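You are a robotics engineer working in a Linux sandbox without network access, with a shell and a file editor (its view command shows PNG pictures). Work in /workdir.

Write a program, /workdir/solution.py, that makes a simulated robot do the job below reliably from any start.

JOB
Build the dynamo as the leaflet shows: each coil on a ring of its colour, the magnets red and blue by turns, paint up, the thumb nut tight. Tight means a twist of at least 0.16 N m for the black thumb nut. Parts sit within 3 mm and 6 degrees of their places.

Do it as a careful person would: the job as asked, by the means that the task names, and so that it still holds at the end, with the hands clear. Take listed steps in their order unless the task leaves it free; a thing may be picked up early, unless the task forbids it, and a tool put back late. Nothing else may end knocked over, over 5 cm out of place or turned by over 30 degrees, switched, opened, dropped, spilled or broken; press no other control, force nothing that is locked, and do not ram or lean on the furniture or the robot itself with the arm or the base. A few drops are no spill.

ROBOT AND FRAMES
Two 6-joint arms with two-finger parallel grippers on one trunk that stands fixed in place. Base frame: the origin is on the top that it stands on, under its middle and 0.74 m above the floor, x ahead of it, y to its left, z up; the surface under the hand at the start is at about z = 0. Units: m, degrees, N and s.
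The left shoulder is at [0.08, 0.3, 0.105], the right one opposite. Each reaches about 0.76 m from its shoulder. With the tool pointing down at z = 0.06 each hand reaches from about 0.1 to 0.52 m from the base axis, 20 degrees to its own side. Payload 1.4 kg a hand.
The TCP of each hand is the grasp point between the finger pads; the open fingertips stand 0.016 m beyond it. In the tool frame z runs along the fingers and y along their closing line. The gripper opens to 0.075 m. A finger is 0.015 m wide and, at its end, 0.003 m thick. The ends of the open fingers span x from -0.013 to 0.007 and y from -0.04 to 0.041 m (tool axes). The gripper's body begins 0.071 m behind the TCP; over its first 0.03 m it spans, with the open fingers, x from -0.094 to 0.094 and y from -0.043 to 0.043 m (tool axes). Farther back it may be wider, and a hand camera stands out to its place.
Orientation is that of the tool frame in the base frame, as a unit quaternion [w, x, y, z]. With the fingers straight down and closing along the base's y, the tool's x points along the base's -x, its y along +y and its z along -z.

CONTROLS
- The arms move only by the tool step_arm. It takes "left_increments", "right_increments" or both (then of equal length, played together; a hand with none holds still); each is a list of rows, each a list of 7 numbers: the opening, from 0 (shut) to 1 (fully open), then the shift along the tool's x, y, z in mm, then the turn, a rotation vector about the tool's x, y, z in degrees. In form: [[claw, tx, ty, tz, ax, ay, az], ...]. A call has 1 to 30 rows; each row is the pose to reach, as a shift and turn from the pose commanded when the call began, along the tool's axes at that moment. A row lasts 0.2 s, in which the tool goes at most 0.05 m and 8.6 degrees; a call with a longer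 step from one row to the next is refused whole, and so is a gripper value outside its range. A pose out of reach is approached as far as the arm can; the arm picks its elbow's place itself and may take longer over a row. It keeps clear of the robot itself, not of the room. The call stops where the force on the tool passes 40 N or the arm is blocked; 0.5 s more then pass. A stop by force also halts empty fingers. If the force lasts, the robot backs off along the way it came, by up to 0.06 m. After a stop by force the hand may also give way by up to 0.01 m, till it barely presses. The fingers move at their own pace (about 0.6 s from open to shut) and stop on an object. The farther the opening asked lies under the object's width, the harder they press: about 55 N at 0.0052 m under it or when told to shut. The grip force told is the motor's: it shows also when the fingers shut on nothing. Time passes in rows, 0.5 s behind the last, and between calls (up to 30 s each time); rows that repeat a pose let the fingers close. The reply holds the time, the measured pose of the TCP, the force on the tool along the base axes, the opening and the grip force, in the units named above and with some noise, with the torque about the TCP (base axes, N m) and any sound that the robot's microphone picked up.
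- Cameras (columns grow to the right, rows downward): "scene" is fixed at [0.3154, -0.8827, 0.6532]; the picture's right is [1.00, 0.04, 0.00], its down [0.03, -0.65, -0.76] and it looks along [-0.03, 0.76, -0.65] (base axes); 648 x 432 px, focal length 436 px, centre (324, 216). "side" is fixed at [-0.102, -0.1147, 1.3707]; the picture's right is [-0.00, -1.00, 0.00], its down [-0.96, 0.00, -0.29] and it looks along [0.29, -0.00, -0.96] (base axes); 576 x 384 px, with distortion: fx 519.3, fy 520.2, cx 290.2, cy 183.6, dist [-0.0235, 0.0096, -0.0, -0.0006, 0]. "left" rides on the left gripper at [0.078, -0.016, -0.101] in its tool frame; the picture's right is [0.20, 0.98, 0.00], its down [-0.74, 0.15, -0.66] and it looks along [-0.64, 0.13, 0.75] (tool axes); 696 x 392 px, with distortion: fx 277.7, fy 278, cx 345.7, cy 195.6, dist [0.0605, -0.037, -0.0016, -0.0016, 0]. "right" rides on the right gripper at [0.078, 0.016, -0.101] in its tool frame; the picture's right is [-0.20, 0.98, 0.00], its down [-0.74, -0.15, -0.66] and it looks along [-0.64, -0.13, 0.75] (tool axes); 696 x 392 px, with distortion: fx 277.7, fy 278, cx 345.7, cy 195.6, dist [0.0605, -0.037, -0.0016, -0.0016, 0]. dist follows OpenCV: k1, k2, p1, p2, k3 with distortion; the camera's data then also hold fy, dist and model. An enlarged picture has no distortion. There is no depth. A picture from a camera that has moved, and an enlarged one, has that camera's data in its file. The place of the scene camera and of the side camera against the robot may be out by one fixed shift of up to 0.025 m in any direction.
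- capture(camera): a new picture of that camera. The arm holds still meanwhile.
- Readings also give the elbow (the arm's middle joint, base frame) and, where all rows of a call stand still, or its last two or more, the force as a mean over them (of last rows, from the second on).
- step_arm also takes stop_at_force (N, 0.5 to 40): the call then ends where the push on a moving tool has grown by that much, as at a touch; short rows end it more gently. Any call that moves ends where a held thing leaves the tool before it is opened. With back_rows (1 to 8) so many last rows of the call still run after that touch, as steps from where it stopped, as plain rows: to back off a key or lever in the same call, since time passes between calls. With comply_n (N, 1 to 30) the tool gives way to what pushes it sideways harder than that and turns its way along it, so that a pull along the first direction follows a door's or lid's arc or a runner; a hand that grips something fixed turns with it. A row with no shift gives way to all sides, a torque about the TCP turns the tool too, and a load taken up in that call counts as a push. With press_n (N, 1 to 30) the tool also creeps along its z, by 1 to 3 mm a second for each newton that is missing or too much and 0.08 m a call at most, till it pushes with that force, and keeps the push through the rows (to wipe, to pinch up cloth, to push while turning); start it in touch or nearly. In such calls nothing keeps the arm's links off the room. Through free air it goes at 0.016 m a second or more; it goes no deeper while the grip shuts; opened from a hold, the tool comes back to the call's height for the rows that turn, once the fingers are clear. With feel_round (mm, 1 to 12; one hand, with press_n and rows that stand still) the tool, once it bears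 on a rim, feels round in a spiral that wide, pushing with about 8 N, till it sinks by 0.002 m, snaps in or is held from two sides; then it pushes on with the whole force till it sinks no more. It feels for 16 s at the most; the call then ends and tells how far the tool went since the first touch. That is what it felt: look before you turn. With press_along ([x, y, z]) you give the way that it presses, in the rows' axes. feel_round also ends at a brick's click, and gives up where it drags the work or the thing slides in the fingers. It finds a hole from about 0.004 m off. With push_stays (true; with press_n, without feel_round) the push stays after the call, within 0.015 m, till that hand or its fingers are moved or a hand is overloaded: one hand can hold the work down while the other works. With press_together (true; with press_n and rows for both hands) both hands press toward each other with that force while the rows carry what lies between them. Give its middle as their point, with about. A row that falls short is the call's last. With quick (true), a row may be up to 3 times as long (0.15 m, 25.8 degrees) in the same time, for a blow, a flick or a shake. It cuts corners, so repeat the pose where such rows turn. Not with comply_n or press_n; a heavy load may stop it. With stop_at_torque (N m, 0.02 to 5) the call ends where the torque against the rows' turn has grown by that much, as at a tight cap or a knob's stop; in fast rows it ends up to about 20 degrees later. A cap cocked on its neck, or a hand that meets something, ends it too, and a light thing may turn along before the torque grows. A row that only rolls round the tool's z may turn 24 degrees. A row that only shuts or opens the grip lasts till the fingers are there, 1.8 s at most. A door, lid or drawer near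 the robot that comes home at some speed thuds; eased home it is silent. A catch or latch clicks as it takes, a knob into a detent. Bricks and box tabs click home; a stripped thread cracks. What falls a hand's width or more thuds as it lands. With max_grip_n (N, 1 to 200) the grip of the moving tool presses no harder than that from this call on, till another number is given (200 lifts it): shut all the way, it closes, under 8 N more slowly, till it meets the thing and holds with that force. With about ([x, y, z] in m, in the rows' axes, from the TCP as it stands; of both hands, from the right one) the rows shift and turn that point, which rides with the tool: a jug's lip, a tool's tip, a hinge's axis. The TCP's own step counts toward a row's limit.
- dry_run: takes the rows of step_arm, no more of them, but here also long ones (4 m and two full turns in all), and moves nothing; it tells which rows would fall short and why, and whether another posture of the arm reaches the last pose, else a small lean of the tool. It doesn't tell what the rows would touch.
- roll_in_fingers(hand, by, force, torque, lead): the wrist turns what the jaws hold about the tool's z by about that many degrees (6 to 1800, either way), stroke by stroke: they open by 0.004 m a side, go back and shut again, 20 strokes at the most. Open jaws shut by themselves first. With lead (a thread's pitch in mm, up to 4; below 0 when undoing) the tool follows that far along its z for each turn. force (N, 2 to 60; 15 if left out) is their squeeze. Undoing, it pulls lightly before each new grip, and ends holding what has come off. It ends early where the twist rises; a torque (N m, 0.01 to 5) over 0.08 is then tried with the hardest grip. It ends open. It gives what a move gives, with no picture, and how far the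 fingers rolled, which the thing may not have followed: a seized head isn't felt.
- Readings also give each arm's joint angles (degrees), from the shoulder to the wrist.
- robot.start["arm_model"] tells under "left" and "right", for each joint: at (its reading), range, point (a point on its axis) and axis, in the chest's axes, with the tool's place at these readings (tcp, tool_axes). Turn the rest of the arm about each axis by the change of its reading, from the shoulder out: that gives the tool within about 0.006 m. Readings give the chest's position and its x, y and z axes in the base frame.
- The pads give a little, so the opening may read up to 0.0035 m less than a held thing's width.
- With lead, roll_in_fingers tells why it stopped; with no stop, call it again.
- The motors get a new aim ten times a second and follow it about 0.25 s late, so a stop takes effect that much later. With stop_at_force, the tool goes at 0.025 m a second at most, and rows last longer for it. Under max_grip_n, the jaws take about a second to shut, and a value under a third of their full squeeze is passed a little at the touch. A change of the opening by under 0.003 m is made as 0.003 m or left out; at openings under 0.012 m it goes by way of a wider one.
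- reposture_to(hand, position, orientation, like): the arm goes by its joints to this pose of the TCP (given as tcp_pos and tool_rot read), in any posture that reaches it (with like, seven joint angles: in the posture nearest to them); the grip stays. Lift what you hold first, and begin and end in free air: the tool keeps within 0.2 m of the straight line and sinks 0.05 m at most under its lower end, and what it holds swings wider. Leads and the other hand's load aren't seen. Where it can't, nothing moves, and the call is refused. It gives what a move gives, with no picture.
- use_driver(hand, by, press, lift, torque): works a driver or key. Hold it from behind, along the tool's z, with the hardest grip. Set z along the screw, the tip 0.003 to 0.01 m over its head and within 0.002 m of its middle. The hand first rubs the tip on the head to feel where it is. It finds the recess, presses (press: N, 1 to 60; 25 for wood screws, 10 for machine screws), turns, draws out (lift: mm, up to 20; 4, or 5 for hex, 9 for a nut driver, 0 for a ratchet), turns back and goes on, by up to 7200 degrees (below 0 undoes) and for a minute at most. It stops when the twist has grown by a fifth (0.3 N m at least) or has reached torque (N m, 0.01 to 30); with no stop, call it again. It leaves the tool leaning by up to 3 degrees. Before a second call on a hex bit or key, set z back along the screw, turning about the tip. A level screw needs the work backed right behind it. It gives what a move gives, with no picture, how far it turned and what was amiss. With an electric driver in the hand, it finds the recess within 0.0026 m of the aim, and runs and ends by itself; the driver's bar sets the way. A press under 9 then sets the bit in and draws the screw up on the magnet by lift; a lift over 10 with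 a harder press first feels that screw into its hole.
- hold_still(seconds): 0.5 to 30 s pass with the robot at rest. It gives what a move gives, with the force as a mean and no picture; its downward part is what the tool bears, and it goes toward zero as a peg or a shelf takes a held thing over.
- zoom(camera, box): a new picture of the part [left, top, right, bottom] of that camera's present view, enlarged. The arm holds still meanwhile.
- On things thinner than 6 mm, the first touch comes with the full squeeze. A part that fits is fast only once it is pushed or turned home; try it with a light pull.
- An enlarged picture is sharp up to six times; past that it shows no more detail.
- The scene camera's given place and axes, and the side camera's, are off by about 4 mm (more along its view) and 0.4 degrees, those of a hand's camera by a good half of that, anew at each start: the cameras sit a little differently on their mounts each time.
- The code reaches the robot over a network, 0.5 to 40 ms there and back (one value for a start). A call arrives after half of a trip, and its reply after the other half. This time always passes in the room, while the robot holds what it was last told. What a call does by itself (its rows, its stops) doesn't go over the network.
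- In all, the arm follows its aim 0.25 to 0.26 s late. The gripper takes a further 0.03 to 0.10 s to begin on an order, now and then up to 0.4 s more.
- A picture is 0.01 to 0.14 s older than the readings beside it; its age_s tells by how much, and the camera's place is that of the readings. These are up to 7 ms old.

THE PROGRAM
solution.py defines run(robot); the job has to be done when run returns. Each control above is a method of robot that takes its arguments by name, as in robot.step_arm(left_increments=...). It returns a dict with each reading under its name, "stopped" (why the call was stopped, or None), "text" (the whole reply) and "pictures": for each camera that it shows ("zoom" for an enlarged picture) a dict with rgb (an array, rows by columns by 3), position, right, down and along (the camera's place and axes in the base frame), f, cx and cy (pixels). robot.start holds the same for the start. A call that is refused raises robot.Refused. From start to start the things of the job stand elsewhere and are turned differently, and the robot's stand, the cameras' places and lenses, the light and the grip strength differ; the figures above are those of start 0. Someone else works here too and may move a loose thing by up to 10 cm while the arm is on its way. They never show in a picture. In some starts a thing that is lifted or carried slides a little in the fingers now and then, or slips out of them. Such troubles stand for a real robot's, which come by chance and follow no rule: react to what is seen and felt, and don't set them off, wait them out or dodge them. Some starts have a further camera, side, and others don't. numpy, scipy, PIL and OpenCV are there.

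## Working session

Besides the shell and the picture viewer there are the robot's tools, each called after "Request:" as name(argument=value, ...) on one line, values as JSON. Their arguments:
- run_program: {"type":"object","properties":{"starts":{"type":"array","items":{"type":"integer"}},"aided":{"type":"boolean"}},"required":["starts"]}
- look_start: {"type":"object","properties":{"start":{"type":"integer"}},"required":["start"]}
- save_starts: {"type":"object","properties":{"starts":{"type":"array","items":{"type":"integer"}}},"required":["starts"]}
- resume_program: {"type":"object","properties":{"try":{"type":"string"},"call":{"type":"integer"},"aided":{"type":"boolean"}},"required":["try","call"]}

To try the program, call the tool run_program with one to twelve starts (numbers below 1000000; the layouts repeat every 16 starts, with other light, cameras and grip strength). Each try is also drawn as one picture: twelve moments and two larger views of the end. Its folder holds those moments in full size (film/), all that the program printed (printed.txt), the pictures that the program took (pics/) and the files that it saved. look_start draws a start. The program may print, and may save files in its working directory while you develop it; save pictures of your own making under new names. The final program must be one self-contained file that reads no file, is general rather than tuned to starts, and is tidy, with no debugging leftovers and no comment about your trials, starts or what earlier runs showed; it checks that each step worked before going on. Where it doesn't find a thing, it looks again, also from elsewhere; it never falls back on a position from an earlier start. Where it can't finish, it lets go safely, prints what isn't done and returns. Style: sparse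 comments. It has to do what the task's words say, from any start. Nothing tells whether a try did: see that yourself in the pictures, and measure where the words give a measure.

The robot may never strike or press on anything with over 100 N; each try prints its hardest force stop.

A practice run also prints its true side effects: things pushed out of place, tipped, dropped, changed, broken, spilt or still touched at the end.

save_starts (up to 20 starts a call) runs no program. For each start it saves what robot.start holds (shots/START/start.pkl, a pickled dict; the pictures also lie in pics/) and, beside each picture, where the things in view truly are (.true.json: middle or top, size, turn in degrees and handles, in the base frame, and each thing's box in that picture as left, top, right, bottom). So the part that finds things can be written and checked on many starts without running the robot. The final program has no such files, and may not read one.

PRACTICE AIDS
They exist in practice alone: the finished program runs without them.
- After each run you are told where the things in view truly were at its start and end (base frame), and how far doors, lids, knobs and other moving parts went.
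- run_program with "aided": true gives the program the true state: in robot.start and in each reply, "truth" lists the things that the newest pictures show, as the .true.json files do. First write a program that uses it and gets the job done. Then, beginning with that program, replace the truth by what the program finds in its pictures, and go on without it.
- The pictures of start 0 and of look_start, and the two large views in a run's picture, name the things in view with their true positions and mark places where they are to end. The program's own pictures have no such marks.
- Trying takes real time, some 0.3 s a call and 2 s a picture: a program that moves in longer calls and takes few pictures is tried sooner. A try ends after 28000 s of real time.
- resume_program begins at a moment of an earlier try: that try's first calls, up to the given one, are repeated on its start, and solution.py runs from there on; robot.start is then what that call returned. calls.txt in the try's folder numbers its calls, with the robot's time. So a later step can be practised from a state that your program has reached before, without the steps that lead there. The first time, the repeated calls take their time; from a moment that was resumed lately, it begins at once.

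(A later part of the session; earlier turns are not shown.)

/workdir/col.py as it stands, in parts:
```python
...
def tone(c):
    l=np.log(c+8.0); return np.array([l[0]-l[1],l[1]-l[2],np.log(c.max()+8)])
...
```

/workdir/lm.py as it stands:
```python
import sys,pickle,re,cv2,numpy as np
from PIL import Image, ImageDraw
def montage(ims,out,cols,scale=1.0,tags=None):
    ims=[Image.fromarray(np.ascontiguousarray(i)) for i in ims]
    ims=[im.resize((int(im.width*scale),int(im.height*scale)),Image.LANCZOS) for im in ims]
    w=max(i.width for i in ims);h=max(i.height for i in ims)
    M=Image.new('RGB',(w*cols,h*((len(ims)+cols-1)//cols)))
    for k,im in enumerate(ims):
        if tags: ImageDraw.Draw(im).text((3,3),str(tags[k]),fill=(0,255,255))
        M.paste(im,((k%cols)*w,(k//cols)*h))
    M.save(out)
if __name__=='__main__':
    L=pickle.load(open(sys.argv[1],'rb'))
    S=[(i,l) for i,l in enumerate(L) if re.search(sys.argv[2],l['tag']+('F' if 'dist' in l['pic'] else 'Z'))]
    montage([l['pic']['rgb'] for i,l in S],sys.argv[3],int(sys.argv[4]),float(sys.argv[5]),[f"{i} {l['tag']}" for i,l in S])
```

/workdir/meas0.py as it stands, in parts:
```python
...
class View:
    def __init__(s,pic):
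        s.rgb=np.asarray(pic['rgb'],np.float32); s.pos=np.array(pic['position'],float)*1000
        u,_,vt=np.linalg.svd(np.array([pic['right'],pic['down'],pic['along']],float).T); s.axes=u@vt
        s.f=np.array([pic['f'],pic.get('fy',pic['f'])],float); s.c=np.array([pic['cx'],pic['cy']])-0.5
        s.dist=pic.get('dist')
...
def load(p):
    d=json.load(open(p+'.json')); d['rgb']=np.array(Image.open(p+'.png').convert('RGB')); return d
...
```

```bash
cd /workdir
cat > p1_geo.py <<'EOF'
"""Builds the pedal desk dynamo. Lengths are in mm; a pose is a 4 x 4 matrix."""
from collections import namedtuple

import cv2
import numpy as np
from scipy.spatial.transform import Rotation

UP = np.array([0.0, 0.0, 1.0])


class Trouble(Exception):
    """A step did not work and may be tried again."""


class GiveUp(Exception):
    """The job cannot be finished."""


def frame(place=(0, 0, 0), axes=None):
    pose = np.eye(4)
    pose[:3, 3] = place
    if axes is not None:
        pose[:3, :3] = axes
    return pose


def turn(vector):
    return cv2.Rodrigues(np.asarray(vector, float))[0]


def turn_of(axes):
    return Rotation.from_matrix(axes[:3, :3]).as_rotvec()


def about_z(degrees):
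    return turn([0, 0, np.radians(degrees)])


def between(a, b):
    """The shortest turn that takes the direction a to b."""
    axis = np.cross(a, b)
    size = np.linalg.norm(axis)
    return turn(axis * np.arctan2(size, a @ b) / max(size, 1e-12))


def angle(a, b):
    return np.degrees(np.arctan2(np.linalg.norm(np.cross(a, b)), a @ b))


def inverse(pose):
    return frame(-pose[:3, :3].T @ pose[:3, 3], pose[:3, :3].T)


def apply(pose, points):
    return np.asarray(points, float) @ pose[:3, :3].T + pose[:3, 3]


def wrap(degrees, period=360):
    return (degrees + period / 2) % period - period / 2


def bearing_of(vector):
    return np.degrees(np.arctan2(vector[1], vector[0]))


def polar(radius, degrees, z=0.0):
    a = np.radians(degrees)
    return np.stack(np.broadcast_arrays(radius * np.cos(a), radius * np.sin(a), z), -1)


def apart(a, b):
    return float(np.hypot(a[0] - b[0], a[1] - b[1]))


EOF
cat > p2_vis.py <<'EOF'
# A rim is a level circle on a part (origin: the middle of its foot). The part's own colour is
# found `inset` mm from it. `arc` is the stretch in view: its middle, counted from the side
# that faces the camera, and its half width. Only plain rims serve for the first, wide search.
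Rim = namedtuple('Rim', 'radius z inset arc plain rough x y', defaults=(True, 0.0, 0.0, 0.0))
Solid = namedtuple('Solid', 'x y radius foot top')
Probe = namedtuple('Probe', 'tone radius z arc x y', defaults=(0.0, 0.0))
Shape = namedtuple('Shape', 'radius height rims probes solids', defaults=((),))
ALL, NEAR, FAR = (0, 180), (0, 62), (180, 85)

PLATE_TOP, PEG_TOP, SHAFT_TOP = 12.0, 32.0, 73.3
PEGS = polar(54.0, np.arange(6) * 60.0)
POCKETS = polar(55.0, np.arange(4) * 90.0)


def coil_shape(colour):
    rims = [Rim(18, 18, -5, FAR), Rim(7.5, 18, 5, ALL), Rim(18, 18, -5, NEAR, False),
            Rim(18, 16, None, NEAR, False), Rim(18, 0, None, NEAR, False)]
    return Shape(18, 18, rims, [[Probe(colour, 10, 18, ALL), Probe(colour, 16, 18, ALL)],
                                [Probe('-' + colour, 21, 18, FAR)]])


def magnet_shape(colour):
    rims = [Rim(12.5, 15, -4, FAR), Rim(12.5, 5.7, -2.5, NEAR), Rim(12.5, 15, -4, NEAR, False),
            Rim(12.33, 0, None, NEAR, False)]
    return Shape(12.5, 16, rims, [[Probe(colour, 4, 16, ALL), Probe(colour, 10.5, 16, ALL)],
                                  [Probe('-' + colour, 15, 16, FAR), Probe('-' + colour, 12.5, 2, NEAR)]])


def stator_shape():
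    rims = [Rim(83.27, PLATE_TOP, -3, ALL, False)]
    for x, y, _ in PEGS:
        rims += [Rim(22.6, PLATE_TOP, -2.5, ALL, x=x, y=y), Rim(14.15, PLATE_TOP, 2.5, ALL, False, x=x, y=y)]
    probes = [[Probe('paint', 20.3, PLATE_TOP, ALL, x, y) for x, y, _ in PEGS],
              [Probe('dark', 25, PLATE_TOP, ALL, x, y) for x, y, _ in PEGS] + [Probe('dark', 80, PLATE_TOP, ALL)]]
    solids = [Solid(0, 0, 5, 0, SHAFT_TOP)] + [Solid(x, y, 6.75, 0, PEG_TOP) for x, y, _ in PEGS]
    return Shape(85, PLATE_TOP, rims, probes, solids)


def rotor_shape():
    rims = [Rim(75, 4, -2, FAR), Rim(75, 0, -3, NEAR), Rim(21, 26, -2.5, (0, 100)), Rim(9, 19, 3, ALL),
            Rim(21, 26, -2.5, FAR, False)]
    for x, y, _ in POCKETS:
        rims += [Rim(16.25, 10, -1.3, (0, 100), x=x, y=y), Rim(13.1, 10, 1.3, ALL, x=x, y=y)]
    probes = [[Probe('orange', 72, 4, ALL), Probe('orange', 30, 4, ALL)],
              [Probe('-orange', 79, 4, FAR), Probe('-orange', 79, 0, NEAR)]]
    solids = [Solid(0, 0, 21, 0, 18.5)] + [Solid(x, y, 16.25, 0, 9.5) for x, y, _ in POCKETS]
    return Shape(75, 26, rims, probes, solids)


SHAPES = {
    'stator': stator_shape(),
    'rotor': rotor_shape(),
    'yellow': coil_shape('yellow'), 'green': coil_shape('green'), 'white': coil_shape('white'),
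    'red': magnet_shape('red'), 'blue': magnet_shape('blue'),
    'sleeve': Shape(9, 24, [Rim(9, 24, -1.5, ALL), Rim(6.05, 24, 1.5, NEAR), Rim(5.5, 23.3, -2, FAR),
                            Rim(9, 0, -2, NEAR)],
                    [[Probe('brass', 9, 4, (0, 45)), Probe('brass', 9, 12, (0, 45)), Probe('brass', 9, 20, (0, 45))],
                     [Probe('dim', 3, 24, ALL)], [Probe('-dark', 7.5, 24, ALL)],
                     [Probe('-brass', 12, 24, FAR), Probe('-brass', 12, 0, NEAR)]]),
    'bearing': Shape(15, 9, [Rim(12.55, 9, -2.1, ALL), Rim(8.3, 9, 2.1, ALL), Rim(5.55, 8.5, None, NEAR, False)],
                     [[Probe('dark', 10.4, 9, ALL)], [Probe('-dark', 7, 9, ALL), Probe('-dark', 13.8, 9, ALL)]]),
    'nut': Shape(16, 15, [Rim(15.5, 15, -4, FAR, rough=0.5), Rim(5.4, 15, 4, ALL),
                          Rim(15.5, 4, -2, NEAR, rough=0.5)],
                 [[Probe('dark', 7.5, 15, ALL), Probe('dark', 13.5, 15, ALL)],
                  [Probe('-dark', 19, 15, FAR), Probe('-dark', 22, 2, NEAR)]]),
}

TONES = {
    'wood': lambda a, b, v: (abs(a) < 0.14) & (abs(b) < 0.24) & (v > -0.85),
    'yellow': lambda a, b, v: (abs(a) < 0.22) & (b > 0.45) & (v > 0.0),
    'green': lambda a, b, v: (a < -0.6) & (b > -0.2) & (v > -0.8),
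    'white': lambda a, b, v: (a < -0.1) & (a > -0.45) & (b < -0.2) & (b > -0.65) & (v > 0.08),
    'red': lambda a, b, v: (a > 0.45) & (b < 0.05) & (v > -0.9),
    'blue': lambda a, b, v: (a < -0.3) & (b < -0.65),
    'orange': lambda a, b, v: (a > 0.38) & (b > 0.1),
    'brass': lambda a, b, v: (a > -0.08) & (a < 0.5) & (b > 0.3) & (v < 0.2),
    'dark': lambda a, b, v: (v < -0.75) & (abs(a) < 0.6),
    'dim': lambda a, b, v: v < -0.5,
}


def log_tones(rgb):
    level = np.log(rgb + 8.0)
    return np.stack([level[..., 0] - level[..., 1], level[..., 1] - level[..., 2], level.max(-1)], -1)


class View:
    """A picture with its camera. `blind` marks what the robot's own hand hides."""

    def __init__(self, picture, wood=None):
        self.rgb = np.asarray(picture['rgb'], np.float32)
        self.size = np.array(self.rgb.shape[1::-1])
        u, _, vt = np.linalg.svd(np.array([picture['right'], picture['down'], picture['along']], float).T)
        self.pose = frame(np.array(picture['position']) * 1000, u @ vt)
        self.focal = np.array([picture['f'], picture.get('fy') or picture['f']], float)
        self.centre = np.array([picture['cx'], picture['cy']], float) - 0.5
        self.lens = picture.get('dist')
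        self.blind = np.zeros(self.rgb.shape[:2], np.uint8)
        self.tones = log_tones(cv2.GaussianBlur(self.rgb, (0, 0), 0.6))
        self.masks = {}
        self.wood = self.wood_tone() if wood is None else wood

    def wood_tone(self):
        tones = self.tones[::4, ::4].reshape(-1, 3)
        a, b, v = tones.T
        likely = (a > 0.08) & (a < 0.36) & (b > 0.2) & (b < 0.62) & (v > 4.1)
        return np.median(tones[likely], 0) if likely.sum() > 300 else np.array([0.21, 0.38, 4.9])

    @property
    def eye(self):
        return self.pose[:3, 3]

    def mask(self, tone):
        if tone not in self.masks:
            if tone[0] == '-':
                self.masks[tone] = ~self.mask(tone[1:])
            elif tone == 'paint':
                self.masks[tone] = self.mask('yellow') | self.mask('green') | self.mask('white')
            else:
                self.masks[tone] = TONES[tone](*np.moveaxis(self.tones - self.wood, -1, 0))
        return self.masks[tone]

    def bend(self, flat):
        if self.lens is None:
            return flat
        k1, k2, p1, p2, k3 = self.lens
        x, y = np.clip(flat[..., 0], -2, 2), np.clip(flat[..., 1], -2, 2)
        r2 = np.minimum(x * x + y * y, 2.3)
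        gain = r2 * (k1 + r2 * (k2 + r2 * k3))
        return flat + np.stack([x * gain + 2 * p1 * x * y + p2 * (r2 + 2 * x * x),
                                y * gain + 2 * p2 * x * y + p1 * (r2 + 2 * y * y)], -1)

    def project(self, points):
        seen = (points - self.eye) @ self.pose[:3, :3]
        return self.bend(seen[..., :2] / np.maximum(seen[..., 2:], 1.0)) * self.focal + self.centre

    def on_level(self, pixels, z):
        bent = (np.asarray(pixels, float) - self.centre) / self.focal
        flat = bent
        for _ in range(4):
            flat = flat + bent - self.bend(flat)
        rays = np.concatenate([flat, np.ones_like(flat[..., :1])], -1) @ self.pose[:3, :3].T
        return self.eye + rays * (z - self.eye[2]) / np.minimum(rays[..., 2:], -0.02)

    def scale_at(self, point):
        return self.focal[0] / max((point - self.eye) @ self.pose[:3, 2], 1.0)

    def lookup(self, pixels):
        """Row and column of each pixel, and whether the picture shows it."""
        whole = np.rint(np.clip(pixels, -9, 9999)).astype(int)
        inside = ((whole >= 2) & (whole < self.size - 2)).all(-1)
        cols, rows = np.moveaxis(np.clip(whole, 0, self.size - 1), -1, 0)
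        return rows, cols, inside & (self.blind[rows, cols] == 0)

    def colours(self, pixels):
        pixels = pixels.astype(np.float32)
        return cv2.remap(self.rgb, pixels[..., 0], pixels[..., 1], cv2.INTER_LINEAR, borderMode=cv2.BORDER_REPLICATE)

    def cover(self, points):
        hull = cv2.convexHull(np.clip(self.project(points), -5000, 5000).astype(np.int32))
        cv2.fillConvexPoly(self.blind, hull, 1)


def hidden(points, eye, solids, margin=0.6):
    """Which points lie behind one of the upright cylinders, seen from the eye."""
    rise = np.maximum(eye[2] - points[..., 2], 1.0)
    way = eye[:2] - points[..., :2]
    result = np.zeros(points.shape[:-1], bool)
    for x, y, radius, foot, top in solids:
        offset = np.array([x, y]) - points[..., :2]
        first = np.maximum(foot - points[..., 2], 0) / rise
        last = (top - points[..., 2]) / rise
        share = np.clip((offset * way).sum(-1) / np.maximum((way * way).sum(-1), 1e-6), first, last)
        gap = np.linalg.norm(offset - share[..., None] * way, axis=-1)
        result |= (last > first) & (gap < radius + margin)
    return result


def arc_angles(item, eye, count):
    middle, half = item.arc
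    return bearing_of(eye[:2] - (item.x, item.y)) + middle + half * (2 * np.arange(count) + 1 - count) / count


def likeness(view, groups, pose, shifts, solids=()):
    """How well the tones round each shifted place match the probes, from 0 to 1."""
    eye = apply(inverse(pose), view.eye)
    score = np.ones(len(shifts))
    for group in groups:
        hits, seen, total = np.zeros(len(shifts)), np.zeros(len(shifts)), 0
        for probe in group:
            count = int(np.clip(probe.radius * probe.arc[1] / 150, 5, 28))
            points = polar(probe.radius, arc_angles(probe, eye, count), probe.z) + (probe.x, probe.y, 0)
            points = points[~hidden(points, eye, solids, 0.0)]
            rows, cols, shown = view.lookup(view.project(apply(pose, points[None] + shifts[:, None])))
            hits += (view.mask(probe.tone)[rows, cols] & shown).sum(1)
            seen += shown.sum(1)
            total += len(points)
        score *= hits / np.maximum(seen, max(0.35 * total, 1))
    return score


def best_shift(view, groups, pose, span, step, solids=()):
    """Slides the probes over the part's own level; gives the best pose and its score."""
    line = np.arange(-round(span / step), round(span / step) + 1) * step
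    shifts = np.stack([*np.meshgrid(line, line), np.zeros((len(line),) * 2)], -1).reshape(-1, 3)
    score = likeness(view, groups, pose, shifts, solids)
    best = shifts[np.argmax(score)]
    plateau = (score >= score.max() - 0.03) & (np.linalg.norm(shifts - best, axis=1) < 4 * step)
    return pose @ frame(shifts[plateau].mean(0)), float(score.max())


def find_edges(view, rim, pose, reach, solids):
    """Searches across a rim for its edge; gives the points, where they show, and the normals."""
    eye = apply(inverse(pose), view.eye)
    middle = np.array([rim.x, rim.y, 0.0])
    scale = view.scale_at(apply(pose, middle))
    angles = arc_angles(rim, eye, int(np.clip(rim.radius * scale * rim.arc[1] / 110, 12, 96)))
    points = polar(rim.radius, angles, rim.z) + middle
    pixels = view.project(apply(pose, points))
    tangent = view.project(apply(pose, polar(rim.radius, angles + 0.1, rim.z) + middle)) - pixels
    tangent /= np.maximum(np.linalg.norm(tangent, axis=1, keepdims=True), 1e-9)
    normal = np.stack([-tangent[:, 1], tangent[:, 0]], -1) * np.sign(rim.inset or 1)
    span = max((reach + rim.rough) * scale, 1.5)
    shown = ~hidden(points, eye, solids)
    for side in (-1, 0, 1):
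        shown &= view.lookup(pixels + side * min(span, 4) * normal)[2]
    if shown.sum() < 3:
        return np.zeros((0, 3)), np.zeros((0, 2)), np.zeros((0, 2)), np.zeros(0, bool)
    points, pixels, tangent, normal, angles = (v[shown] for v in (points, pixels, tangent, normal, angles))
    step = max(0.5, span / 16)
    steps = np.arange(-int(span / step) - 5, int(span / step) + 6) * step
    line = pixels[:, None] + steps[None, :, None] * normal[:, None]
    profile = sum(view.colours(line + side * tangent[:, None]) for side in (-1, 0, 1)) / 3
    slope = np.linalg.norm(profile[:, 6:-2] - profile[:, 2:-6], axis=2)
    steps = steps[4:-4]
    weight = np.exp(-0.7 * (steps / span) ** 2) * view.lookup(line[:, 4:-4])[2]
    if rim.inset:
        face = view.colours(view.project(apply(pose, polar(rim.radius + rim.inset, angles, rim.z) + middle))[None])
        off = log_tones(profile[:, :-8] + 12) - log_tones(np.median(face[0], 0) + 12)
        weight = weight / (1 + ((off / (0.35, 0.35, 0.4)) ** 2).sum(-1))
    peak = (slope[:, 1:-1] >= slope[:, :-2]) & (slope[:, 1:-1] >= slope[:, 2:])
    worth = (slope * weight)[:, 1:-1] * peak
    at, row = worth.argmax(1) + 1, np.arange(len(points))
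    before, top, after = (slope[row, at + k] for k in (-1, 0, 1))
    fine = np.clip(0.5 * (after - before) / np.maximum(2 * top - before - after, 1e-6), -1, 1)
    return points, pixels + (steps[at] + fine * step)[:, None] * normal, normal, worth.max(1) > 4


Fit = namedtuple('Fit', 'pose quality count')


def fit(views, shape, pose, reaches, slack=(8.0, 5.0), solids=()):
    """Fits the shape's rims to the edges in the views. `slack`: the trust in the pose, mm and degrees."""
    solids = list(shape.solids) + list(solids)
    stiffness = np.repeat([1 / slack[0], 1 / np.radians(slack[1])], 3)
    first, pose, quality, count = pose, pose.copy(), 0.0, 0
    for reach in reaches:
        found = []
        for view in views:
            rims = [rim for rim in shape.rims if rim.plain or reach < 0.7]
            edges = [find_edges(view, rim, pose, reach, solids) for rim in rims]
            points, pixels, normal, clear = (np.concatenate(column) for column in zip(*edges))
            sizes = [len(edge[0]) for edge in edges]
            rough = np.repeat([rim.rough for rim in rims], sizes)
            plain = np.repeat([rim.plain for rim in rims], sizes)
            found.append((view, points, pixels, normal, clear, rough, plain))
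        for _ in range(4):
            normal_matrix = np.diag(stiffness ** 2)
            drift = np.append(pose[:3, 3] - first[:3, 3], turn_of(pose[:3, :3] @ first[:3, :3].T))
            pull = -stiffness ** 2 * drift
            count = good = 0
            for view, points, pixels, normal, clear, rough, plain in found:
                world = apply(pose, points)
                shown = view.project(world)
                scale = view.scale_at(pose[:3, 3])
                miss = ((pixels - shown) * normal).sum(1)
                along = np.stack([((view.project(world + axis * 0.1) - shown) * normal).sum(1) * 10
                                  for axis in np.eye(3)], -1)
                rows = np.hstack([along, np.cross(world - pose[:3, 3], along)])
                spread = np.maximum(reach * scale / 4, 0.45) + 1.5 * rough * scale
                weight = clear / (spread ** 2 + miss ** 2) * spread ** 2 / (spread ** 2 + 0.3 * miss ** 2)
                normal_matrix += rows.T @ (rows * weight[:, None])
                pull += rows.T @ (miss * weight)
                count += plain.sum()
                good += (plain & clear & (abs(miss) < 0.6 + (0.08 + 1.4 * rough) * scale)).sum()
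            change = np.linalg.solve(normal_matrix, pull)
            pose = frame(pose[:3, 3] + change[:3], turn(change[3:]) @ pose[:3, :3])
            quality = good / max(count, 1)
    return Fit(pose, float(quality), int(count))


def finger_hulls(width, margin=0.0):
    """Corner points of both fingers and of the gripper's body, in the tool frame."""
    hulls = []
    for side in (-1, 1):
        corners = [(x, side * (width / 2 + y), z) for z, front, back, inner, outer in
                   ((16 + margin, 7, -6, 0, 3), (-56, 8, -94, 0, 21))
                   for x in (front + margin, back - margin) for y in (inner - margin, outer + margin)]
        hulls.append(np.array(corners, float))
    half = max(width / 2 + 21, 45) + margin
    hulls.append(np.array([(x, y, z) for x in (10 + margin, -94) for y in (-half, half) for z in (-56, -100)], float))
    return hulls


EOF
cat > vz.py <<'EOF'
import numpy as np, cv2, pickle
from lm import montage
def drawfit(M,view,shape,pose,S=1,solids=(),im=None,gamma=0.8):
    if im is None:
        im=(255*(view.rgb/255)**gamma).astype(np.uint8); im[view.blind>0]=im[view.blind>0]//2+(0,0,60)
        im=cv2.resize(im,None,fx=S,fy=S,interpolation=cv2.INTER_CUBIC)
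    eye=M.apply(M.inverse(pose),view.eye)
    for rim in shape.rims:
        P=M.polar(rim.radius,M.arc_angles(rim,eye,int(rim.arc[1]/5)),rim.z)+(rim.x,rim.y,0)
        P=P[~M.hidden(P,eye,list(shape.solids)+list(solids))]
        for u in view.project(M.apply(pose,P)): cv2.circle(im,tuple(np.clip(np.round((u+.5)*S-.5),-99,9999).astype(int).tolist()),1,(255,0,255),-1)
    return im
EOF
cat p1_geo.py p2_vis.py > V.py
cat > cal1.py <<'EOF'
import V,time,sys
from V import *
from vz import *
def tool(r,h):
    q=r[h+'_tool_rot']; return frame(np.array(r[h+'_tcp_pos'])*1000,Rotation.from_quat([*q[1:],q[0]]).as_matrix())
ims=[]
for s in (6,10,14):
    L=pickle.load(open(f'runs/005_start{s}/log.pkl','rb')); out=[]
    for l in L:
        t=time.time()
        h=l['cam']; v=View(l['pic']); T=tool(l['r'],h)
        for H in finger_hulls(75,3): v.cover(apply(T,H))
        sh=SHAPES['stator']
        P,sc=best_shift(v,sh.probes,frame((303,-10,0)),24,3,sh.solids)
        f=fit([v],sh,P,(5,3,1.5,0.6,0.5))
        out.append(dict(h=h,tag=l['tag'],cam=v.pose,tool=T,q=l['r'][h+'_joint angles'],fit=f,F=l['r'][h+'_ft_force']))
        if l['tag']=='cal' and (len(out)%10==1 or f.quality<0.8): print(s,h,round(sc,2),round(f.quality,2),f.count,f.pose[:3,3].round(1),np.degrees(turn_of(f.pose)).round(2),round(time.time()-t,2))
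        if len(out) in(1,2,3) and s==6: ims.append(drawfit(V,v,sh,f.pose))
    pickle.dump([{**o,'fit':tuple(o['fit'])} for o in out],open(f'cal{s}.pkl','wb'))
montage(ims,'v/a.png',3,0.9)
EOF
python3 cal1.py
```

```text
6 right 0.72 0.78 147 [300.4 -10.    3.1] [ 1.4   0.62 -0.07] 0.08
6 right 0.84 0.94 221 [300.6  -8.4   3.6] [1.61 0.67 0.08] 0.07
6 right 0.71 0.9 220 [300.3  -6.5   2.8] [1.81 1.19 0.25] 0.07
6 right 0.7 0.75 228 [300.3  -7.1   2.7] [1.55 1.14 0.15] 0.07
6 left 0.49 0.74 170 [306.  -28.9   4.9] [-1.42 -2.36 -1.82] 0.07
6 left 0.5 0.37 221 [309.5 -28.5   4.2] [-2.22 -2.86 -1.72] 0.07
6 left 0.62 0.65 173 [ 3.086e+02 -2.490e+01  3.000e-01] [-1.61 -2.47 -1.73] 0.07
6 left 0.57 0.47 194 [307.9 -23.8   2.7] [-0.66 -3.26 -1.28] 0.07
6 left 0.6 0.49 202 [306.6 -26.4   1.1] [-1.35 -2.73 -1.87] 0.07
6 left 0.41 0.73 133 [305.4 -28.9   6.8] [-1.2  -2.65 -1.72] 0.07
6 left 0.51 0.71 178 [304.  -30.    4.1] [-1.62 -2.09 -1.99] 0.07
6 left 0.57 0.39 155 [308.6 -29.3  -0.6] [-3.29  0.54 -2.59] 0.07
6 left 0.6 0.62 234 [307.5 -26.6   1.4] [-0.86 -2.87 -1.57] 0.07
6 left 0.5 0.68 179 [304.  -28.5   4.7] [-1.25 -2.81 -2.01] 0.07
6 left 0.52 0.63 210 [308.9 -24.3   4.7] [-0.61 -3.05 -1.14] 0.07
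6 left 0.52 0.7 234 [306.2 -29.1   2.5] [-1.17 -2.63 -1.72] 0.08
6 left 0.63 0.58 182 [308.5 -25.6   0.9] [-1.73 -2.24 -1.85] 0.07
6 left 0.25 0.3 145 [303.4 -29.3   7.9] [1.14 0.9  0.36] 0.07
6 left 0.48 0.32 176 [303.5 -29.6   1.4] [-0.34  2.84 -1.34] 0.07
6 left 0.38 0.65 135 [305.3 -30.4   7.2] [-2.08 -2.55 -1.58] 0.07
6 left 0.49 0.66 198 [309.3 -26.    4.2] [-1.18 -3.21 -1.2 ] 0.07
6 left 0.72 0.75 168 [308.1 -21.8  -1.8] [-0.17 -2.6  -1.56] 0.07
6 left 0.33 0.71 182 [303.9 -32.    7.9] [-1.99 -2.4  -1.96] 0.08
6 left 0.43 0.38 217 [307.8 -31.8   4.6] [-3.44 -1.44 -2.03] 0.07
6 left 0.23 0.21 98 [306.1 -35.    4.2] [ 0.38 -2.19 -0.86] 0.07
6 left 0.52 0.54 204 [306.3 -27.5   5.1] [-1.58 -2.57 -1.48] 0.07
6 left 0.33 0.74 175 [307.  -21.6   1.6] [-0.59 -3.37 -1.68] 0.07
6 left 0.4 0.67 177 [306.5 -29.3   6.7] [-1.59 -2.76 -1.69] 0.07
6 left 0.35 0.65 225 [307.1 -23.6   1.6] [-1.12 -3.11 -1.78] 0.08
6 left 0.7 0.66 147 [309.4 -22.6   0.7] [-0.39 -2.53 -1.16] 0.07
6 left 0.41 0.21 206 [307.7 -33.7   0.5] [-0.82 -0.85 -0.89] 0.08
6 left 0.7 0.49 169 [ 3.08e+02 -2.35e+01  1.00e-01] [-0.66 -2.53 -1.42] 0.07
10 right 0.61 0.65 153 [302.1   2.9  -0.5] [ 1.95 -1.51 -2.68] 0.08
10 right 0.58 0.8 216 [299.8   0.9   0.4] [ 1.49 -1.67 -2.86] 0.08
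10 right 0.49 0.78 206 [302.4   0.4   3.8] [ 2.04 -1.12 -2.7 ] 0.08
10 right 0.51 0.79 187 [299.1   1.4   2.4] [ 2.6  -1.   -3.11] 0.08
10 right 0.42 0.78 229 [299.3   0.9   5. ] [ 2.83 -1.1  -2.82] 0.08
10 right 0.59 0.77 213 [3.023e+02 5.000e-01 3.000e-01] [ 1.61 -1.83 -2.64] 0.08
10 right 0.37 0.74 197 [301.6  -2.2   5.9] [ 2.56 -0.86 -2.86] 0.08
10 right 0.66 0.44 140 [305.2   2.6  -7.6] [-4.84 -1.71 -3.25] 0.07
10 right 0.46 0.34 224 [297.8   2.    1. ] [ 1.39  1.96 -0.8 ] 0.08
10 right 0.52 0.4 221 [297.5   3.7  -0.6] [ 3.95  0.95 -0.61] 0.07
10 right 0.49 0.68 152 [307.5  -0.4   3.8] [ 1.61 -2.11 -2.73] 0.07
10 right 0.44 0.73 225 [298.5   0.5   3.3] [ 2.72 -0.85 -2.72] 0.07
10 right 0.55 0.62 156 [305.6   3.8  -1.2] [-1.15 -2.19 -3.12] 0.07
10 right 0.57 0.7 236 [299.1  -1.2   3.2] [ 2.2  -1.37 -2.57] 0.07
10 left 0.46 0.51 196 [304.4 -25.    4.3] [-4.01 -0.41  0.44] 0.07
10 left 0.67 0.8 237 [299.3 -20.1   5.3] [-2.34 -0.47  1.32] 0.07
10 left 0.47 0.61 213 [303.7 -21.4   7.6] [-2.96 -0.78  1.05] 0.07
10 left 0.47 0.52 134 [302.7 -20.7   5.4] [ 1.35 -1.97  2.51] 0.07
10 left 0.44 0.87 187 [298.8 -20.6   6.5] [-2.92 -0.16  1.11] 0.07
10 left 0.53 0.73 211 [299.  -20.9   5.6] [-3.01 -0.03  1.22] 0.07
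10 left 0.31 0.43 109 [306.  -28.2   2.1] [ 0.92 -2.98  2.37] 0.07
10 left 0.56 0.78 184 [297.7 -21.9   5.7] [-2.89 -0.24  1.04] 0.07
10 left 0.36 0.75 226 [301.4 -19.7   4.2] [-2.3  -0.8   1.16] 0.07
10 left 0.55 0.72 200 [298.3 -21.4   6.2] [-3.11 -0.1   1.07] 0.07
14 right 0.89 0.86 146 [304.   -3.9  -3. ] [ 0.59 -1.69 -0.17] 0.07
14 right 0.81 0.85 218 [303.4  -4.7  -2. ] [ 0.4  -1.77 -0.19] 0.07
14 right 0.68 0.95 226 [301.5  -0.6   2.7] [ 1.05 -1.35 -0.13] 0.07
14 right 0.76 0.73 236 [301.5  -2.5   1.2] [ 0.65 -1.64  0.1 ] 0.07
14 left 0.55 0.79 213 [304.8 -13.5   1.7] [-1.05  0.11  2.95] 0.07
14 left 0.57 0.82 238 [300.4 -10.7   2. ] [-0.43 -0.38  2.96] 0.07
14 left 0.45 0.99 199 [301.4  -7.4   3.4] [-1.04 -0.09  2.68] 0.07
14 left 0.54 0.76 173 [300.7  -7.4   1.4] [-1.13  0.56  2.89] 0.07
14 left 0.38 0.42 125 [304.7  -6.4   5.6] [ 1.81 -2.89  2.68] 0.07
14 left 0.58 0.79 173 [298.3 -12.    1.1] [-1.29  0.56  2.88] 0.07
14 left 0.3 0.74 222 [302.5  -8.9   1.4] [-0.58 -0.47  2.9 ] 0.07
14 left 0.65 0.8 156 [300.6  -7.1   2. ] [-1.03  0.41  2.7 ] 0.06
```

View /workdir/v/a.png

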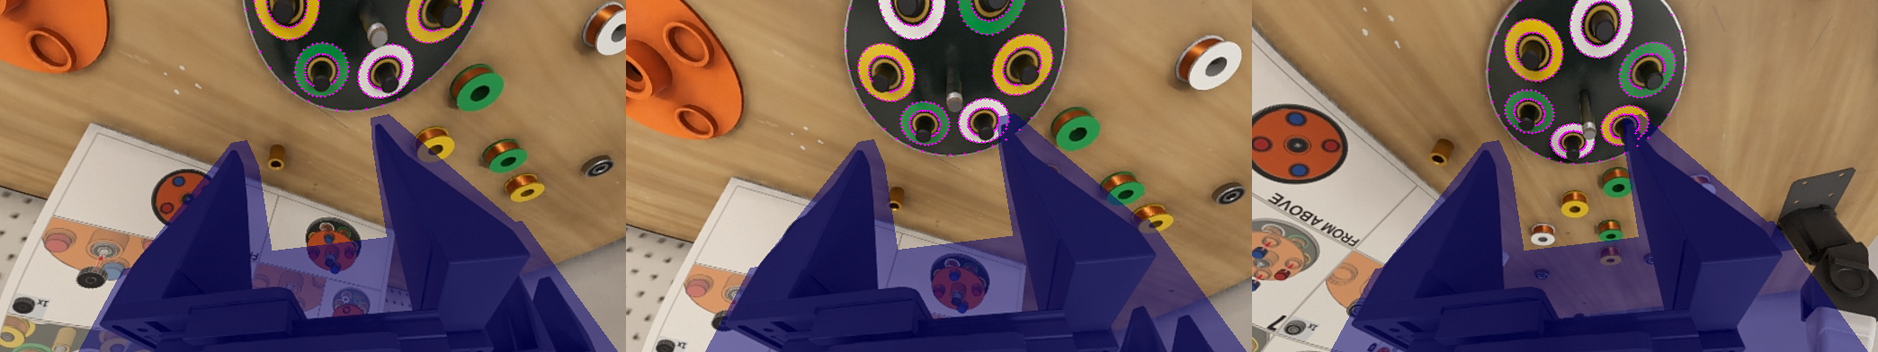

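```bash
cd /workdir; sed -i 's/for z in (-56, -100)\]/for z in (-66, -100)]/' p2_vis.py; cat p1_geo.py p2_vis.py > V.py
cat > cal2.py <<'EOF'
import V,time,sys
from V import *
from vz import *
from scipy.optimize import least_squares
def tool(r,h):
    q=r[h+'_tool_rot']; return frame(np.array(r[h+'_tcp_pos'])*1000,Rotation.from_quat([*q[1:],q[0]]).as_matrix())
sh=SHAPES['stator']
for s in (6,10,14):
  L=pickle.load(open(f'runs/005_start{s}/log.pkl','rb')); C=pickle.load(open(f'cal{s}.pkl','rb'))
  for h in ('right','left'):
    obs=[]
    for l,c in zip(L,C):
        if l['cam']!=h or l['tag']!='cal' or c['fit'][1]<0.6: continue
        v=View(l['pic']); T=tool(l['r'],h)
        for H in finger_hulls(75,3): v.cover(apply(T,H))
        P=c['fit'][0]
        E=[find_edges(v,r,P,1.2,sh.solids) for r in sh.rims if r.radius>20]
        p,px,n,ok=(np.concatenate(x) for x in zip(*E)); obs.append((v,P,p[ok],px[ok],n[ok]))
    obs=obs[:12]; v0=obs[0][0]; base=np.r_[v0.focal,v0.centre,v0.lens[:4]]
    def res(x,free):
        k=base.copy(); k[free]+=x[:len(free)]; out=[]
        for i,(v,P,p,px,n) in enumerate(obs):
            v.focal=k[:2]; v.centre=k[2:4]; v.lens=[*k[4:],0]; y=x[len(free)+6*i:][:6]
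            out.append(((v.project(apply(frame(P[:3,3]+y[:3],turn(y[3:])@P[:3,:3]),p))-px)*n).sum(1))
        return np.concatenate(out)
    for free in ([],[0,1,2,3,4,5,6,7]):
        r=least_squares(res,np.zeros(len(free)+6*len(obs)),args=(free,),loss='cauchy',f_scale=0.4,x_scale='jac',max_nfev=12)
        print(s,h,len(obs),'med',np.median(abs(r.fun)).round(3),'mean',np.median(r.fun).round(3),r.x[:len(free)].round(3))
EOF
python3 cal2.py
```

```text
6 right 12 med 0.071 mean -0.03 []
6 right 12 med 0.066 mean -0.026 [ 1.542e+00 -7.630e-01  5.490e-01  3.530e+00 -7.000e-03  2.000e-03
 -3.000e-03  1.000e-03]
6 left 12 med 0.274 mean 0.175 []
6 left 12 med 0.254 mean 0.172 [ 2.7300e+00 -1.1875e+01  6.1300e-01  7.0210e+00  8.0000e-03 -1.9000e-02
 -1.6000e-02  1.0000e-03]
10 right 12 med 0.187 mean 0.113 []
10 right 12 med 0.183 mean 0.115 [ 1.685 -0.24  -1.698 -1.898 -0.008 -0.003 -0.011 -0.002]
10 left 12 med 0.074 mean -0.022 []
10 left 12 med 0.07 mean -0.019 [ 2.030e+00 -3.378e+00  1.176e+00  4.868e+00 -6.000e-03  2.000e-03
 -5.000e-03  1.000e-03]
14 right 12 med 0.167 mean 0.102 []
14 right 12 med 0.166 mean 0.108 [ 1.626 -1.416 -1.392 -0.2   -0.007 -0.002 -0.009 -0.002]
14 left 12 med 0.1 mean 0.036 []
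14 left 12 med 0.095 mean 0.035 [ 9.250e-01 -3.864e+00  1.717e+00  1.664e+00 -3.000e-03 -3.000e-03
 -7.000e-03  2.000e-03]
```

```bash
cd /workdir; cat > cal3.py <<'EOF'
exec(open('cal2.py').read().split('for s in')[0])
ims=[]
for s,i in ((6,53),(10,1)):
    L=pickle.load(open(f'runs/005_start{s}/log.pkl','rb')); C=pickle.load(open(f'cal{s}.pkl','rb'))
    if s==6: i=54
    l,c=L[i],C[i]; v=View(l['pic']); T=tool(l['r'],l['cam'])
    for H in finger_hulls(75,3): v.cover(apply(T,H))
    P=c['fit'][0]; print(c['fit'][1])
    for r in sh.rims:
        p,px,n,ok=find_edges(v,r,P,.6,sh.solids)
        if len(p): m=((px-v.project(apply(P,p)))*n).sum(1); print(r.radius,len(m),np.percentile(m,[10,50,90]).round(2),end=' | ')
    print()
    im=drawfit(V,v,sh,P,4); u=(v.project(P[:3,3])*4).astype(int); ims.append(im[:640,max(u[0]-450,0):u[0]+450])
montage(ims,'v/a.png',2,1)
EOF
python3 cal3.py
```

```text
0.653179190751445
83.27 54 [-0.05  0.22  1.05] | 22.6 46 [-0.7  -0.4  -0.13] | 14.15 22 [-0.22  0.    0.4 ] | 22.6 28 [-0.66 -0.32 -0.15] | 14.15 14 [-0.56 -0.43 -0.03] | 22.6 14 [-0.59  0.15  0.55] | 22.6 47 [-0.49 -0.26 -0.13] | 14.15 23 [-0.41 -0.35 -0.23] | 22.6 35 [-0.68 -0.38 -0.19] | 14.15 20 [-0.25 -0.04  0.13] | 
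0.7962962962962963
83.27 59 [0.14 0.25 0.39] | 22.6 41 [-0.36 -0.15  0.04] | 14.15 20 [-0.09  0.04  0.18] | 22.6 27 [-0.41 -0.21 -0.06] | 14.15 15 [-0.32 -0.26 -0.05] | 22.6 47 [-0.32 -0.21 -0.07] | 14.15 23 [-0.21 -0.1   0.05] | 22.6 27 [-0.27 -0.08  0.09] | 14.15 17 [-0.32 -0.13 -0.02] | 22.6 27 [-0.37 -0.2  -0.11] | 14.15 18 [-0.46 -0.27 -0.12] | 22.6 47 [-0.34 -0.23 -0.17] | 14.15 25 [-0.18 -0.06  0.05] | 
```

View /workdir/v/a.png

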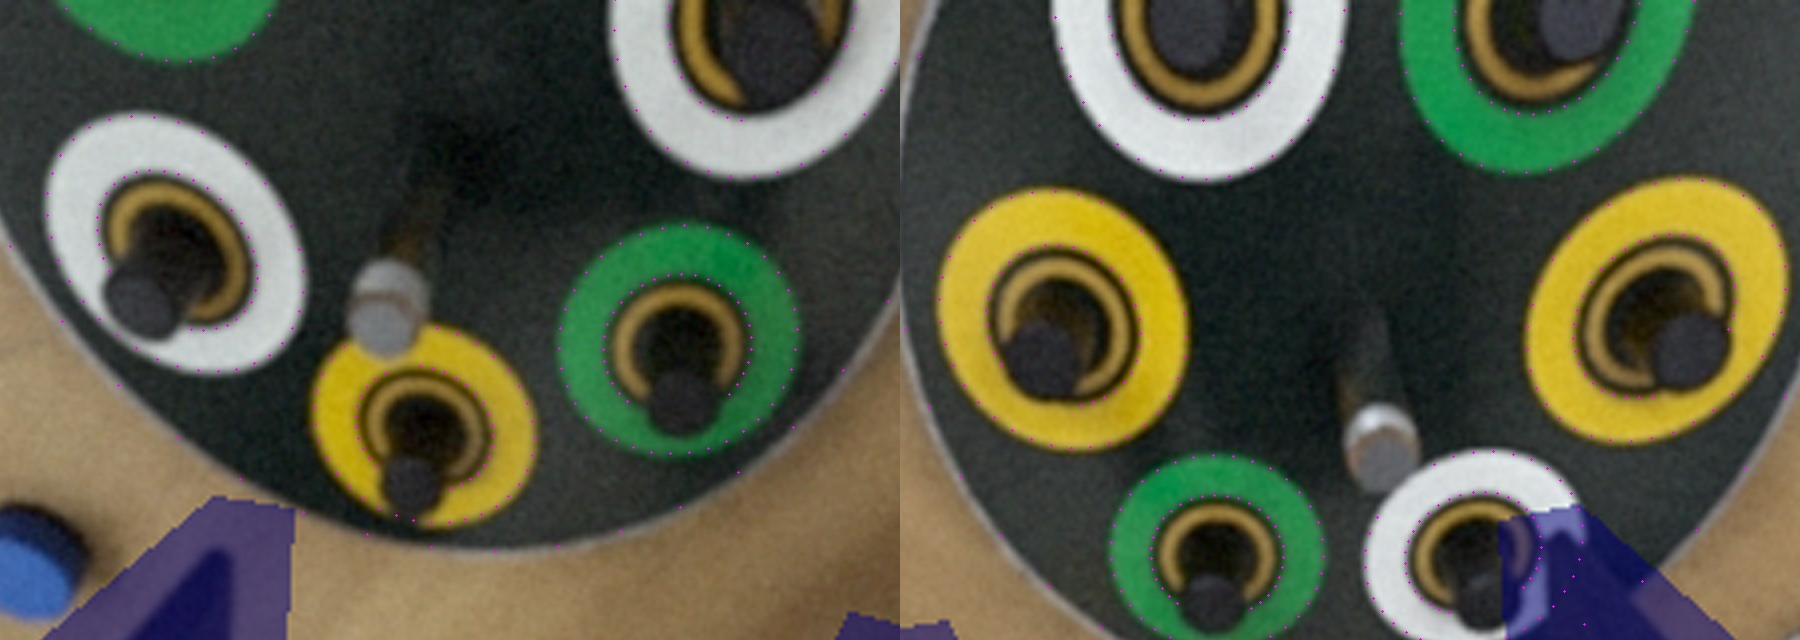

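```bash
cd /workdir; python3 - <<'EOF'
s=open('p2_vis.py').read()
a=s.index("    step = max(0.5, span / 16)"); b=s.index("Fit = namedtuple")
s=s[:a]+'''    step = max(0.5, span / 16)
    steps = np.arange(-int(span / step) - 7, int(span / step) + 8) * step
    line = pixels[:, None] + steps[None, :, None] * normal[:, None]
    profile = sum(view.colours(line + side * tangent[:, None]) for side in (-1, 0, 1)) / 3
    slope = np.linalg.norm(profile[:, 8:-4] - profile[:, 4:-8], axis=2)
    weight = np.exp(-0.7 * (steps[6:-6] / span) ** 2) * view.lookup(line[:, 6:-6])[2]
    if rim.inset:
        face = view.colours(view.project(apply(pose, polar(rim.radius + rim.inset, angles, rim.z) + middle))[None])
        off = log_tones(profile[:, :-12] + 20) - log_tones(np.median(face[0], 0) + 20)
        weight = weight / (1 + ((off / (0.35, 0.35, 0.4)) ** 2).sum(-1))
    peak = (slope[:, 1:-1] >= slope[:, :-2]) & (slope[:, 1:-1] >= slope[:, 2:])
    worth = (slope * weight)[:, 1:-1] * peak
    # Lenses blur in linear light, so the edge is placed there.
    light = (profile / 255) ** 2.2
    sharp = np.linalg.norm(light[:, 4:] - light[:, :-4], axis=2)
    row = np.arange(len(points))
    at = worth.argmax(1) + 5
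    at += np.argmax([sharp[row, at + k] for k in range(-2, 3)], 0) - 2
    before, top, after = (sharp[row, at + k] for k in (-1, 0, 1))
    fine = np.clip(0.5 * (after - before) / np.maximum(2 * top - before - after, 1e-9), -1, 1)
    return points, pixels + (steps[at + 2] + fine * step)[:, None] * normal, normal, worth.max(1) > 2.5


'''+s[b:]
open('p2_vis.py','w').write(s)
s=open('cal1.py').read()
s=s.replace("(5,3,1.5,0.6,0.5)","(8,6,4,2.5,1.5,0.6,0.5)").replace("(len(out)%10==1 or f.quality<0.8)","f.quality<0.8")
s=s.replace("    pickle.dump","    print(s,np.percentile([o['fit'].quality for o in out],[0,10,50]))\n    pickle.dump")
open('cal1.py','w').write(s)
EOF
cat p1_geo.py p2_vis.py > V.py; python3 cal1.py; python3 cal2.py | grep '\[\]'
cat > cal4.py <<'EOF'
from V import *
import pickle
from scipy.optimize import least_squares
np.set_printoptions(precision=2,suppress=True,linewidth=200)
J=[0,1,3,4,5,6]
def chain(am,q):
    T=np.eye(4); out=[]
    for j in J:
        p=np.array(am['point'][j])*1000+(0,0,105); a=np.array(am['axis'][j]); a/=np.linalg.norm(a)
        out.append((apply(T,p),T[:3,:3]@a)); R=turn(a*np.radians(q[j]-am['at'][j])); T=T@frame(p-R@p,R)
    return out
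def warp(ax,d):
    T=np.eye(4)
    for (p,a),x in zip(ax,d): R=turn(a*np.radians(x)); T=T@frame(p-R@p,R)
    return T
def grav(ax,tool):
    com=[(ax[1][0]+ax[2][0])/2,(ax[2][0]+ax[3][0])/2,ax[3][0],apply(tool,(-43,0,-110))]; m=[1.4,1.0,.5,.9]; first=[1,2,3,5]
    return np.array([sum(np.cross((c-p)/1000,(0,0,-9.8*w))@a for c,w,f in zip(com,m,first) if f>=i) for i,(p,a) in enumerate(ax)])
if __name__=='__main__':
  for s in (6,10,14):
    st=pickle.load(open(f'shots/{s}/start.pkl','rb')); C=pickle.load(open(f'cal{s}.pkl','rb'))
    for h in ('right','left'):
        D=[c for c in C if c['h']==h]; prev=st[h+'_joint angles']
        for c in D:
            c['ax']=chain(st['arm_model'][h],c['q']); c['g']=grav(c['ax'],c['tool']); c['dq']=np.clip((np.array(c['q'])-prev)[J]/1.0,-1,1); prev=c['q']
        D=[c for c in D if c['fit'][1]>.8 and c['tag']=='cal']
        def res(x,use):
            out=[]
            for c in D:
                d=x[:6]+use[0]*x[12:18]*c['g']+use[1]*x[18:24]*c['dq']
                Mt=c['tool']@frame(x[6:9],turn(np.radians(x[9:12])))@inverse(c['tool'])
                S=warp(c['ax'],d)@Mt@c['fit'][0]
                out+=[*(S[:3,3]-(303,-10,0)-x[24:27]),*(np.degrees(turn_of(S))*2)]
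            return np.r_[out,x[:6]*.05,x[6:9]*.1,x[9:12],x[12:24]*.2,x[24:27]*.5]
        for use in ((0,0),(1,0),(1,1)):
            r=least_squares(res,np.zeros(27),args=(use,),max_nfev=8); E=r.fun[:6*len(D)].reshape(-1,6)*(1,1,1,.5,.5,.5)
            print(s,h,use,'rms',E.std(0), *(('off',r.x[:6],'mount',r.x[6:12],'flex',r.x[12:18],'lash',r.x[18:24]) if use==(1,1) else ()))
EOF
python3 cal4.py
```

```text
6 right 0.7 0.76 226 [300.3  -7.3   2.6] [1.83 1.14 0.11] 0.09
6 left 0.57 0.76 197 [307.5 -23.    3.6] [-0.54 -3.41 -1.17] 0.09
6 left 0.41 0.35 132 [305.8 -29.7   7.8] [ 2.16  1.73 -1.64] 0.08
6 left 0.57 0.53 156 [308.6 -28.1   1.8] [-1.46 -0.09 -2.31] 0.08
6 left 0.6 0.8 234 [307.4 -26.7   1.4] [-1.34 -2.55 -1.66] 0.09
6 left 0.52 0.78 234 [306.2 -29.1   2.2] [-1.51 -2.64 -1.9 ] 0.09
6 left 0.48 0.3 185 [303.6 -31.2  -2.5] [ 3.37 -0.93 -1.86] 0.09
6 left 0.38 0.38 125 [311.2 -33.8   4. ] [ 5.98 -5.89  1.6 ] 0.08
6 left 0.43 0.32 217 [307.2 -31.6   3.2] [-2.78  0.72 -2.15] 0.09
6 left 0.4 0.34 107 [308.3 -28.9   5.5] [ 1.54  2.07 -1.55] 0.08
6 left 0.23 0.44 100 [305.7 -34.6   6.6] [ 0.1  -3.32 -0.42] 0.08
6 left 0.52 0.75 203 [306.4 -27.5   5. ] [-1.71 -2.81 -1.14] 0.09
6 left 0.41 0.4 211 [305.5 -31.4   6.7] [-1.37 -1.16 -2.26] 0.09
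6 [0.3027027  0.75395964 0.88837209]
10 right 0.57 0.76 236 [299.1  -1.4   3.2] [ 2.57 -1.4  -2.63] 0.09
10 left 0.47 0.34 124 [305.2 -21.6   4.8] [7.07 0.07 1.92] 0.08
10 left 0.31 0.36 101 [308.4 -31.2  -2.6] [ 3.09 -0.33  3.02] 0.08
10 [0.33870968 0.88069048 0.95268795]
14 left 0.46 0.31 145 [308.9 -12.7  -3. ] [-0.76  2.74 -2.25] 0.08
14 left 0.61 0.3 165 [302.1  -7.8   5.7] [9.02 0.9  1.06] 0.08
14 left 0.38 0.34 122 [305.   -8.1   0.5] [4.73 7.78 0.39] 0.08
14 [0.3030303  0.9317355  0.98257072]
6 right 12 med 0.322 mean -0.278 []
6 left 12 med 0.254 mean -0.203 []
10 right 12 med 0.288 mean -0.233 []
10 left 12 med 0.299 mean -0.253 []
14 right 12 med 0.271 mean -0.223 []
14 left 12 med 0.255 mean -0.221 []
6 right (0, 0) rms [0.61 0.65 0.49 0.15 0.12 0.2 ]
6 right (1, 0) rms [0.59 0.67 0.44 0.13 0.13 0.21]
6 right (1, 1) rms [0.46 0.51 0.42 0.12 0.12 0.19] off [ 0.35  0.48 -2.59 -0.41  1.56  0.15] mount [-2.86  2.62 -1.73 -0.12  0.32 -0.05] flex [ 0.   -0.    0.67 -0.27 -0.33  0.  ] lash [-0.06 -0.03  0.01 -0.   -0.11 -0.03]
6 left (0, 0) rms [0.74 0.87 0.65 0.23 0.15 0.15]
6 left (1, 0) rms [0.7  0.88 0.64 0.21 0.16 0.15]
6 left (1, 1) rms [0.57 0.57 0.57 0.2  0.14 0.07] off [-1.12  0.62 -1.12  2.25 -1.53  0.75] mount [-0.77  2.15 -1.43  0.07  0.   -0.04] flex [-0.   -0.01  0.26 -0.08 -0.51  0.04] lash [-0.16 -0.03  0.02 -0.09 -0.06 -0.02]
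10 right (0, 0) rms [0.75 0.87 0.59 0.18 0.19 0.22]
10 right (1, 0) rms [0.67 0.93 0.49 0.13 0.19 0.23]
10 right (1, 1) rms [0.56 0.74 0.45 0.12 0.16 0.18] off [-0.35  1.23 -4.64  1.93  0.06 -3.11] mount [-3.67 -0.17 -2.74 -0.36  0.08  0.01] flex [ 0.   -0.03  0.92 -0.12 -1.06 -0.02] lash [-0.09 -0.03  0.01 -0.02 -0.1  -0.08]
10 left (0, 0) rms [0.72 0.74 0.71 0.25 0.21 0.17]
10 left (1, 0) rms [0.72 0.75 0.7  0.23 0.21 0.17]
10 left (1, 1) rms [0.51 0.54 0.66 0.2  0.18 0.1 ] off [-0.07  1.61 -2.39  1.69  1.17 -1.3 ] mount [-1.65 -0.37 -0.86  0.43 -0.01  0.01] flex [ 0.   -0.03  0.38 -0.17 -1.03 -0.01] lash [-0.09  0.02  0.07 -0.06 -0.14 -0.03]
14 right (0, 0) rms [0.68 0.77 0.39 0.09 0.11 0.15]
14 right (1, 0) rms [0.65 0.78 0.36 0.09 0.12 0.15]
14 right (1, 1) rms [0.48 0.57 0.32 0.09 0.1  0.11] off [-0.6   0.67 -1.82  0.71 -1.   -0.66] mount [-2.04 -1.5  -5.26 -0.06  0.1   0.  ] flex [-0.   -0.01  0.47 -0.14 -0.6  -0.09] lash [-0.11 -0.05 -0.01  0.01 -0.05 -0.05]
14 left (0, 0) rms [0.68 0.62 0.73 0.17 0.14 0.17]
14 left (1, 0) rms [0.66 0.6  0.73 0.17 0.14 0.17]
14 left (1, 1) rms [0.45 0.52 0.68 0.14 0.13 0.13] off [-0.05  0.68  0.3  -0.25 -0.05 -2.94] mount [-2.94 -0.64 -3.93  0.2   0.06  0.01] flex [ 0.   -0.    0.03  0.03 -1.53  0.07] lash [-0.08 -0.01  0.05 -0.04 -0.09 -0.  ]
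```

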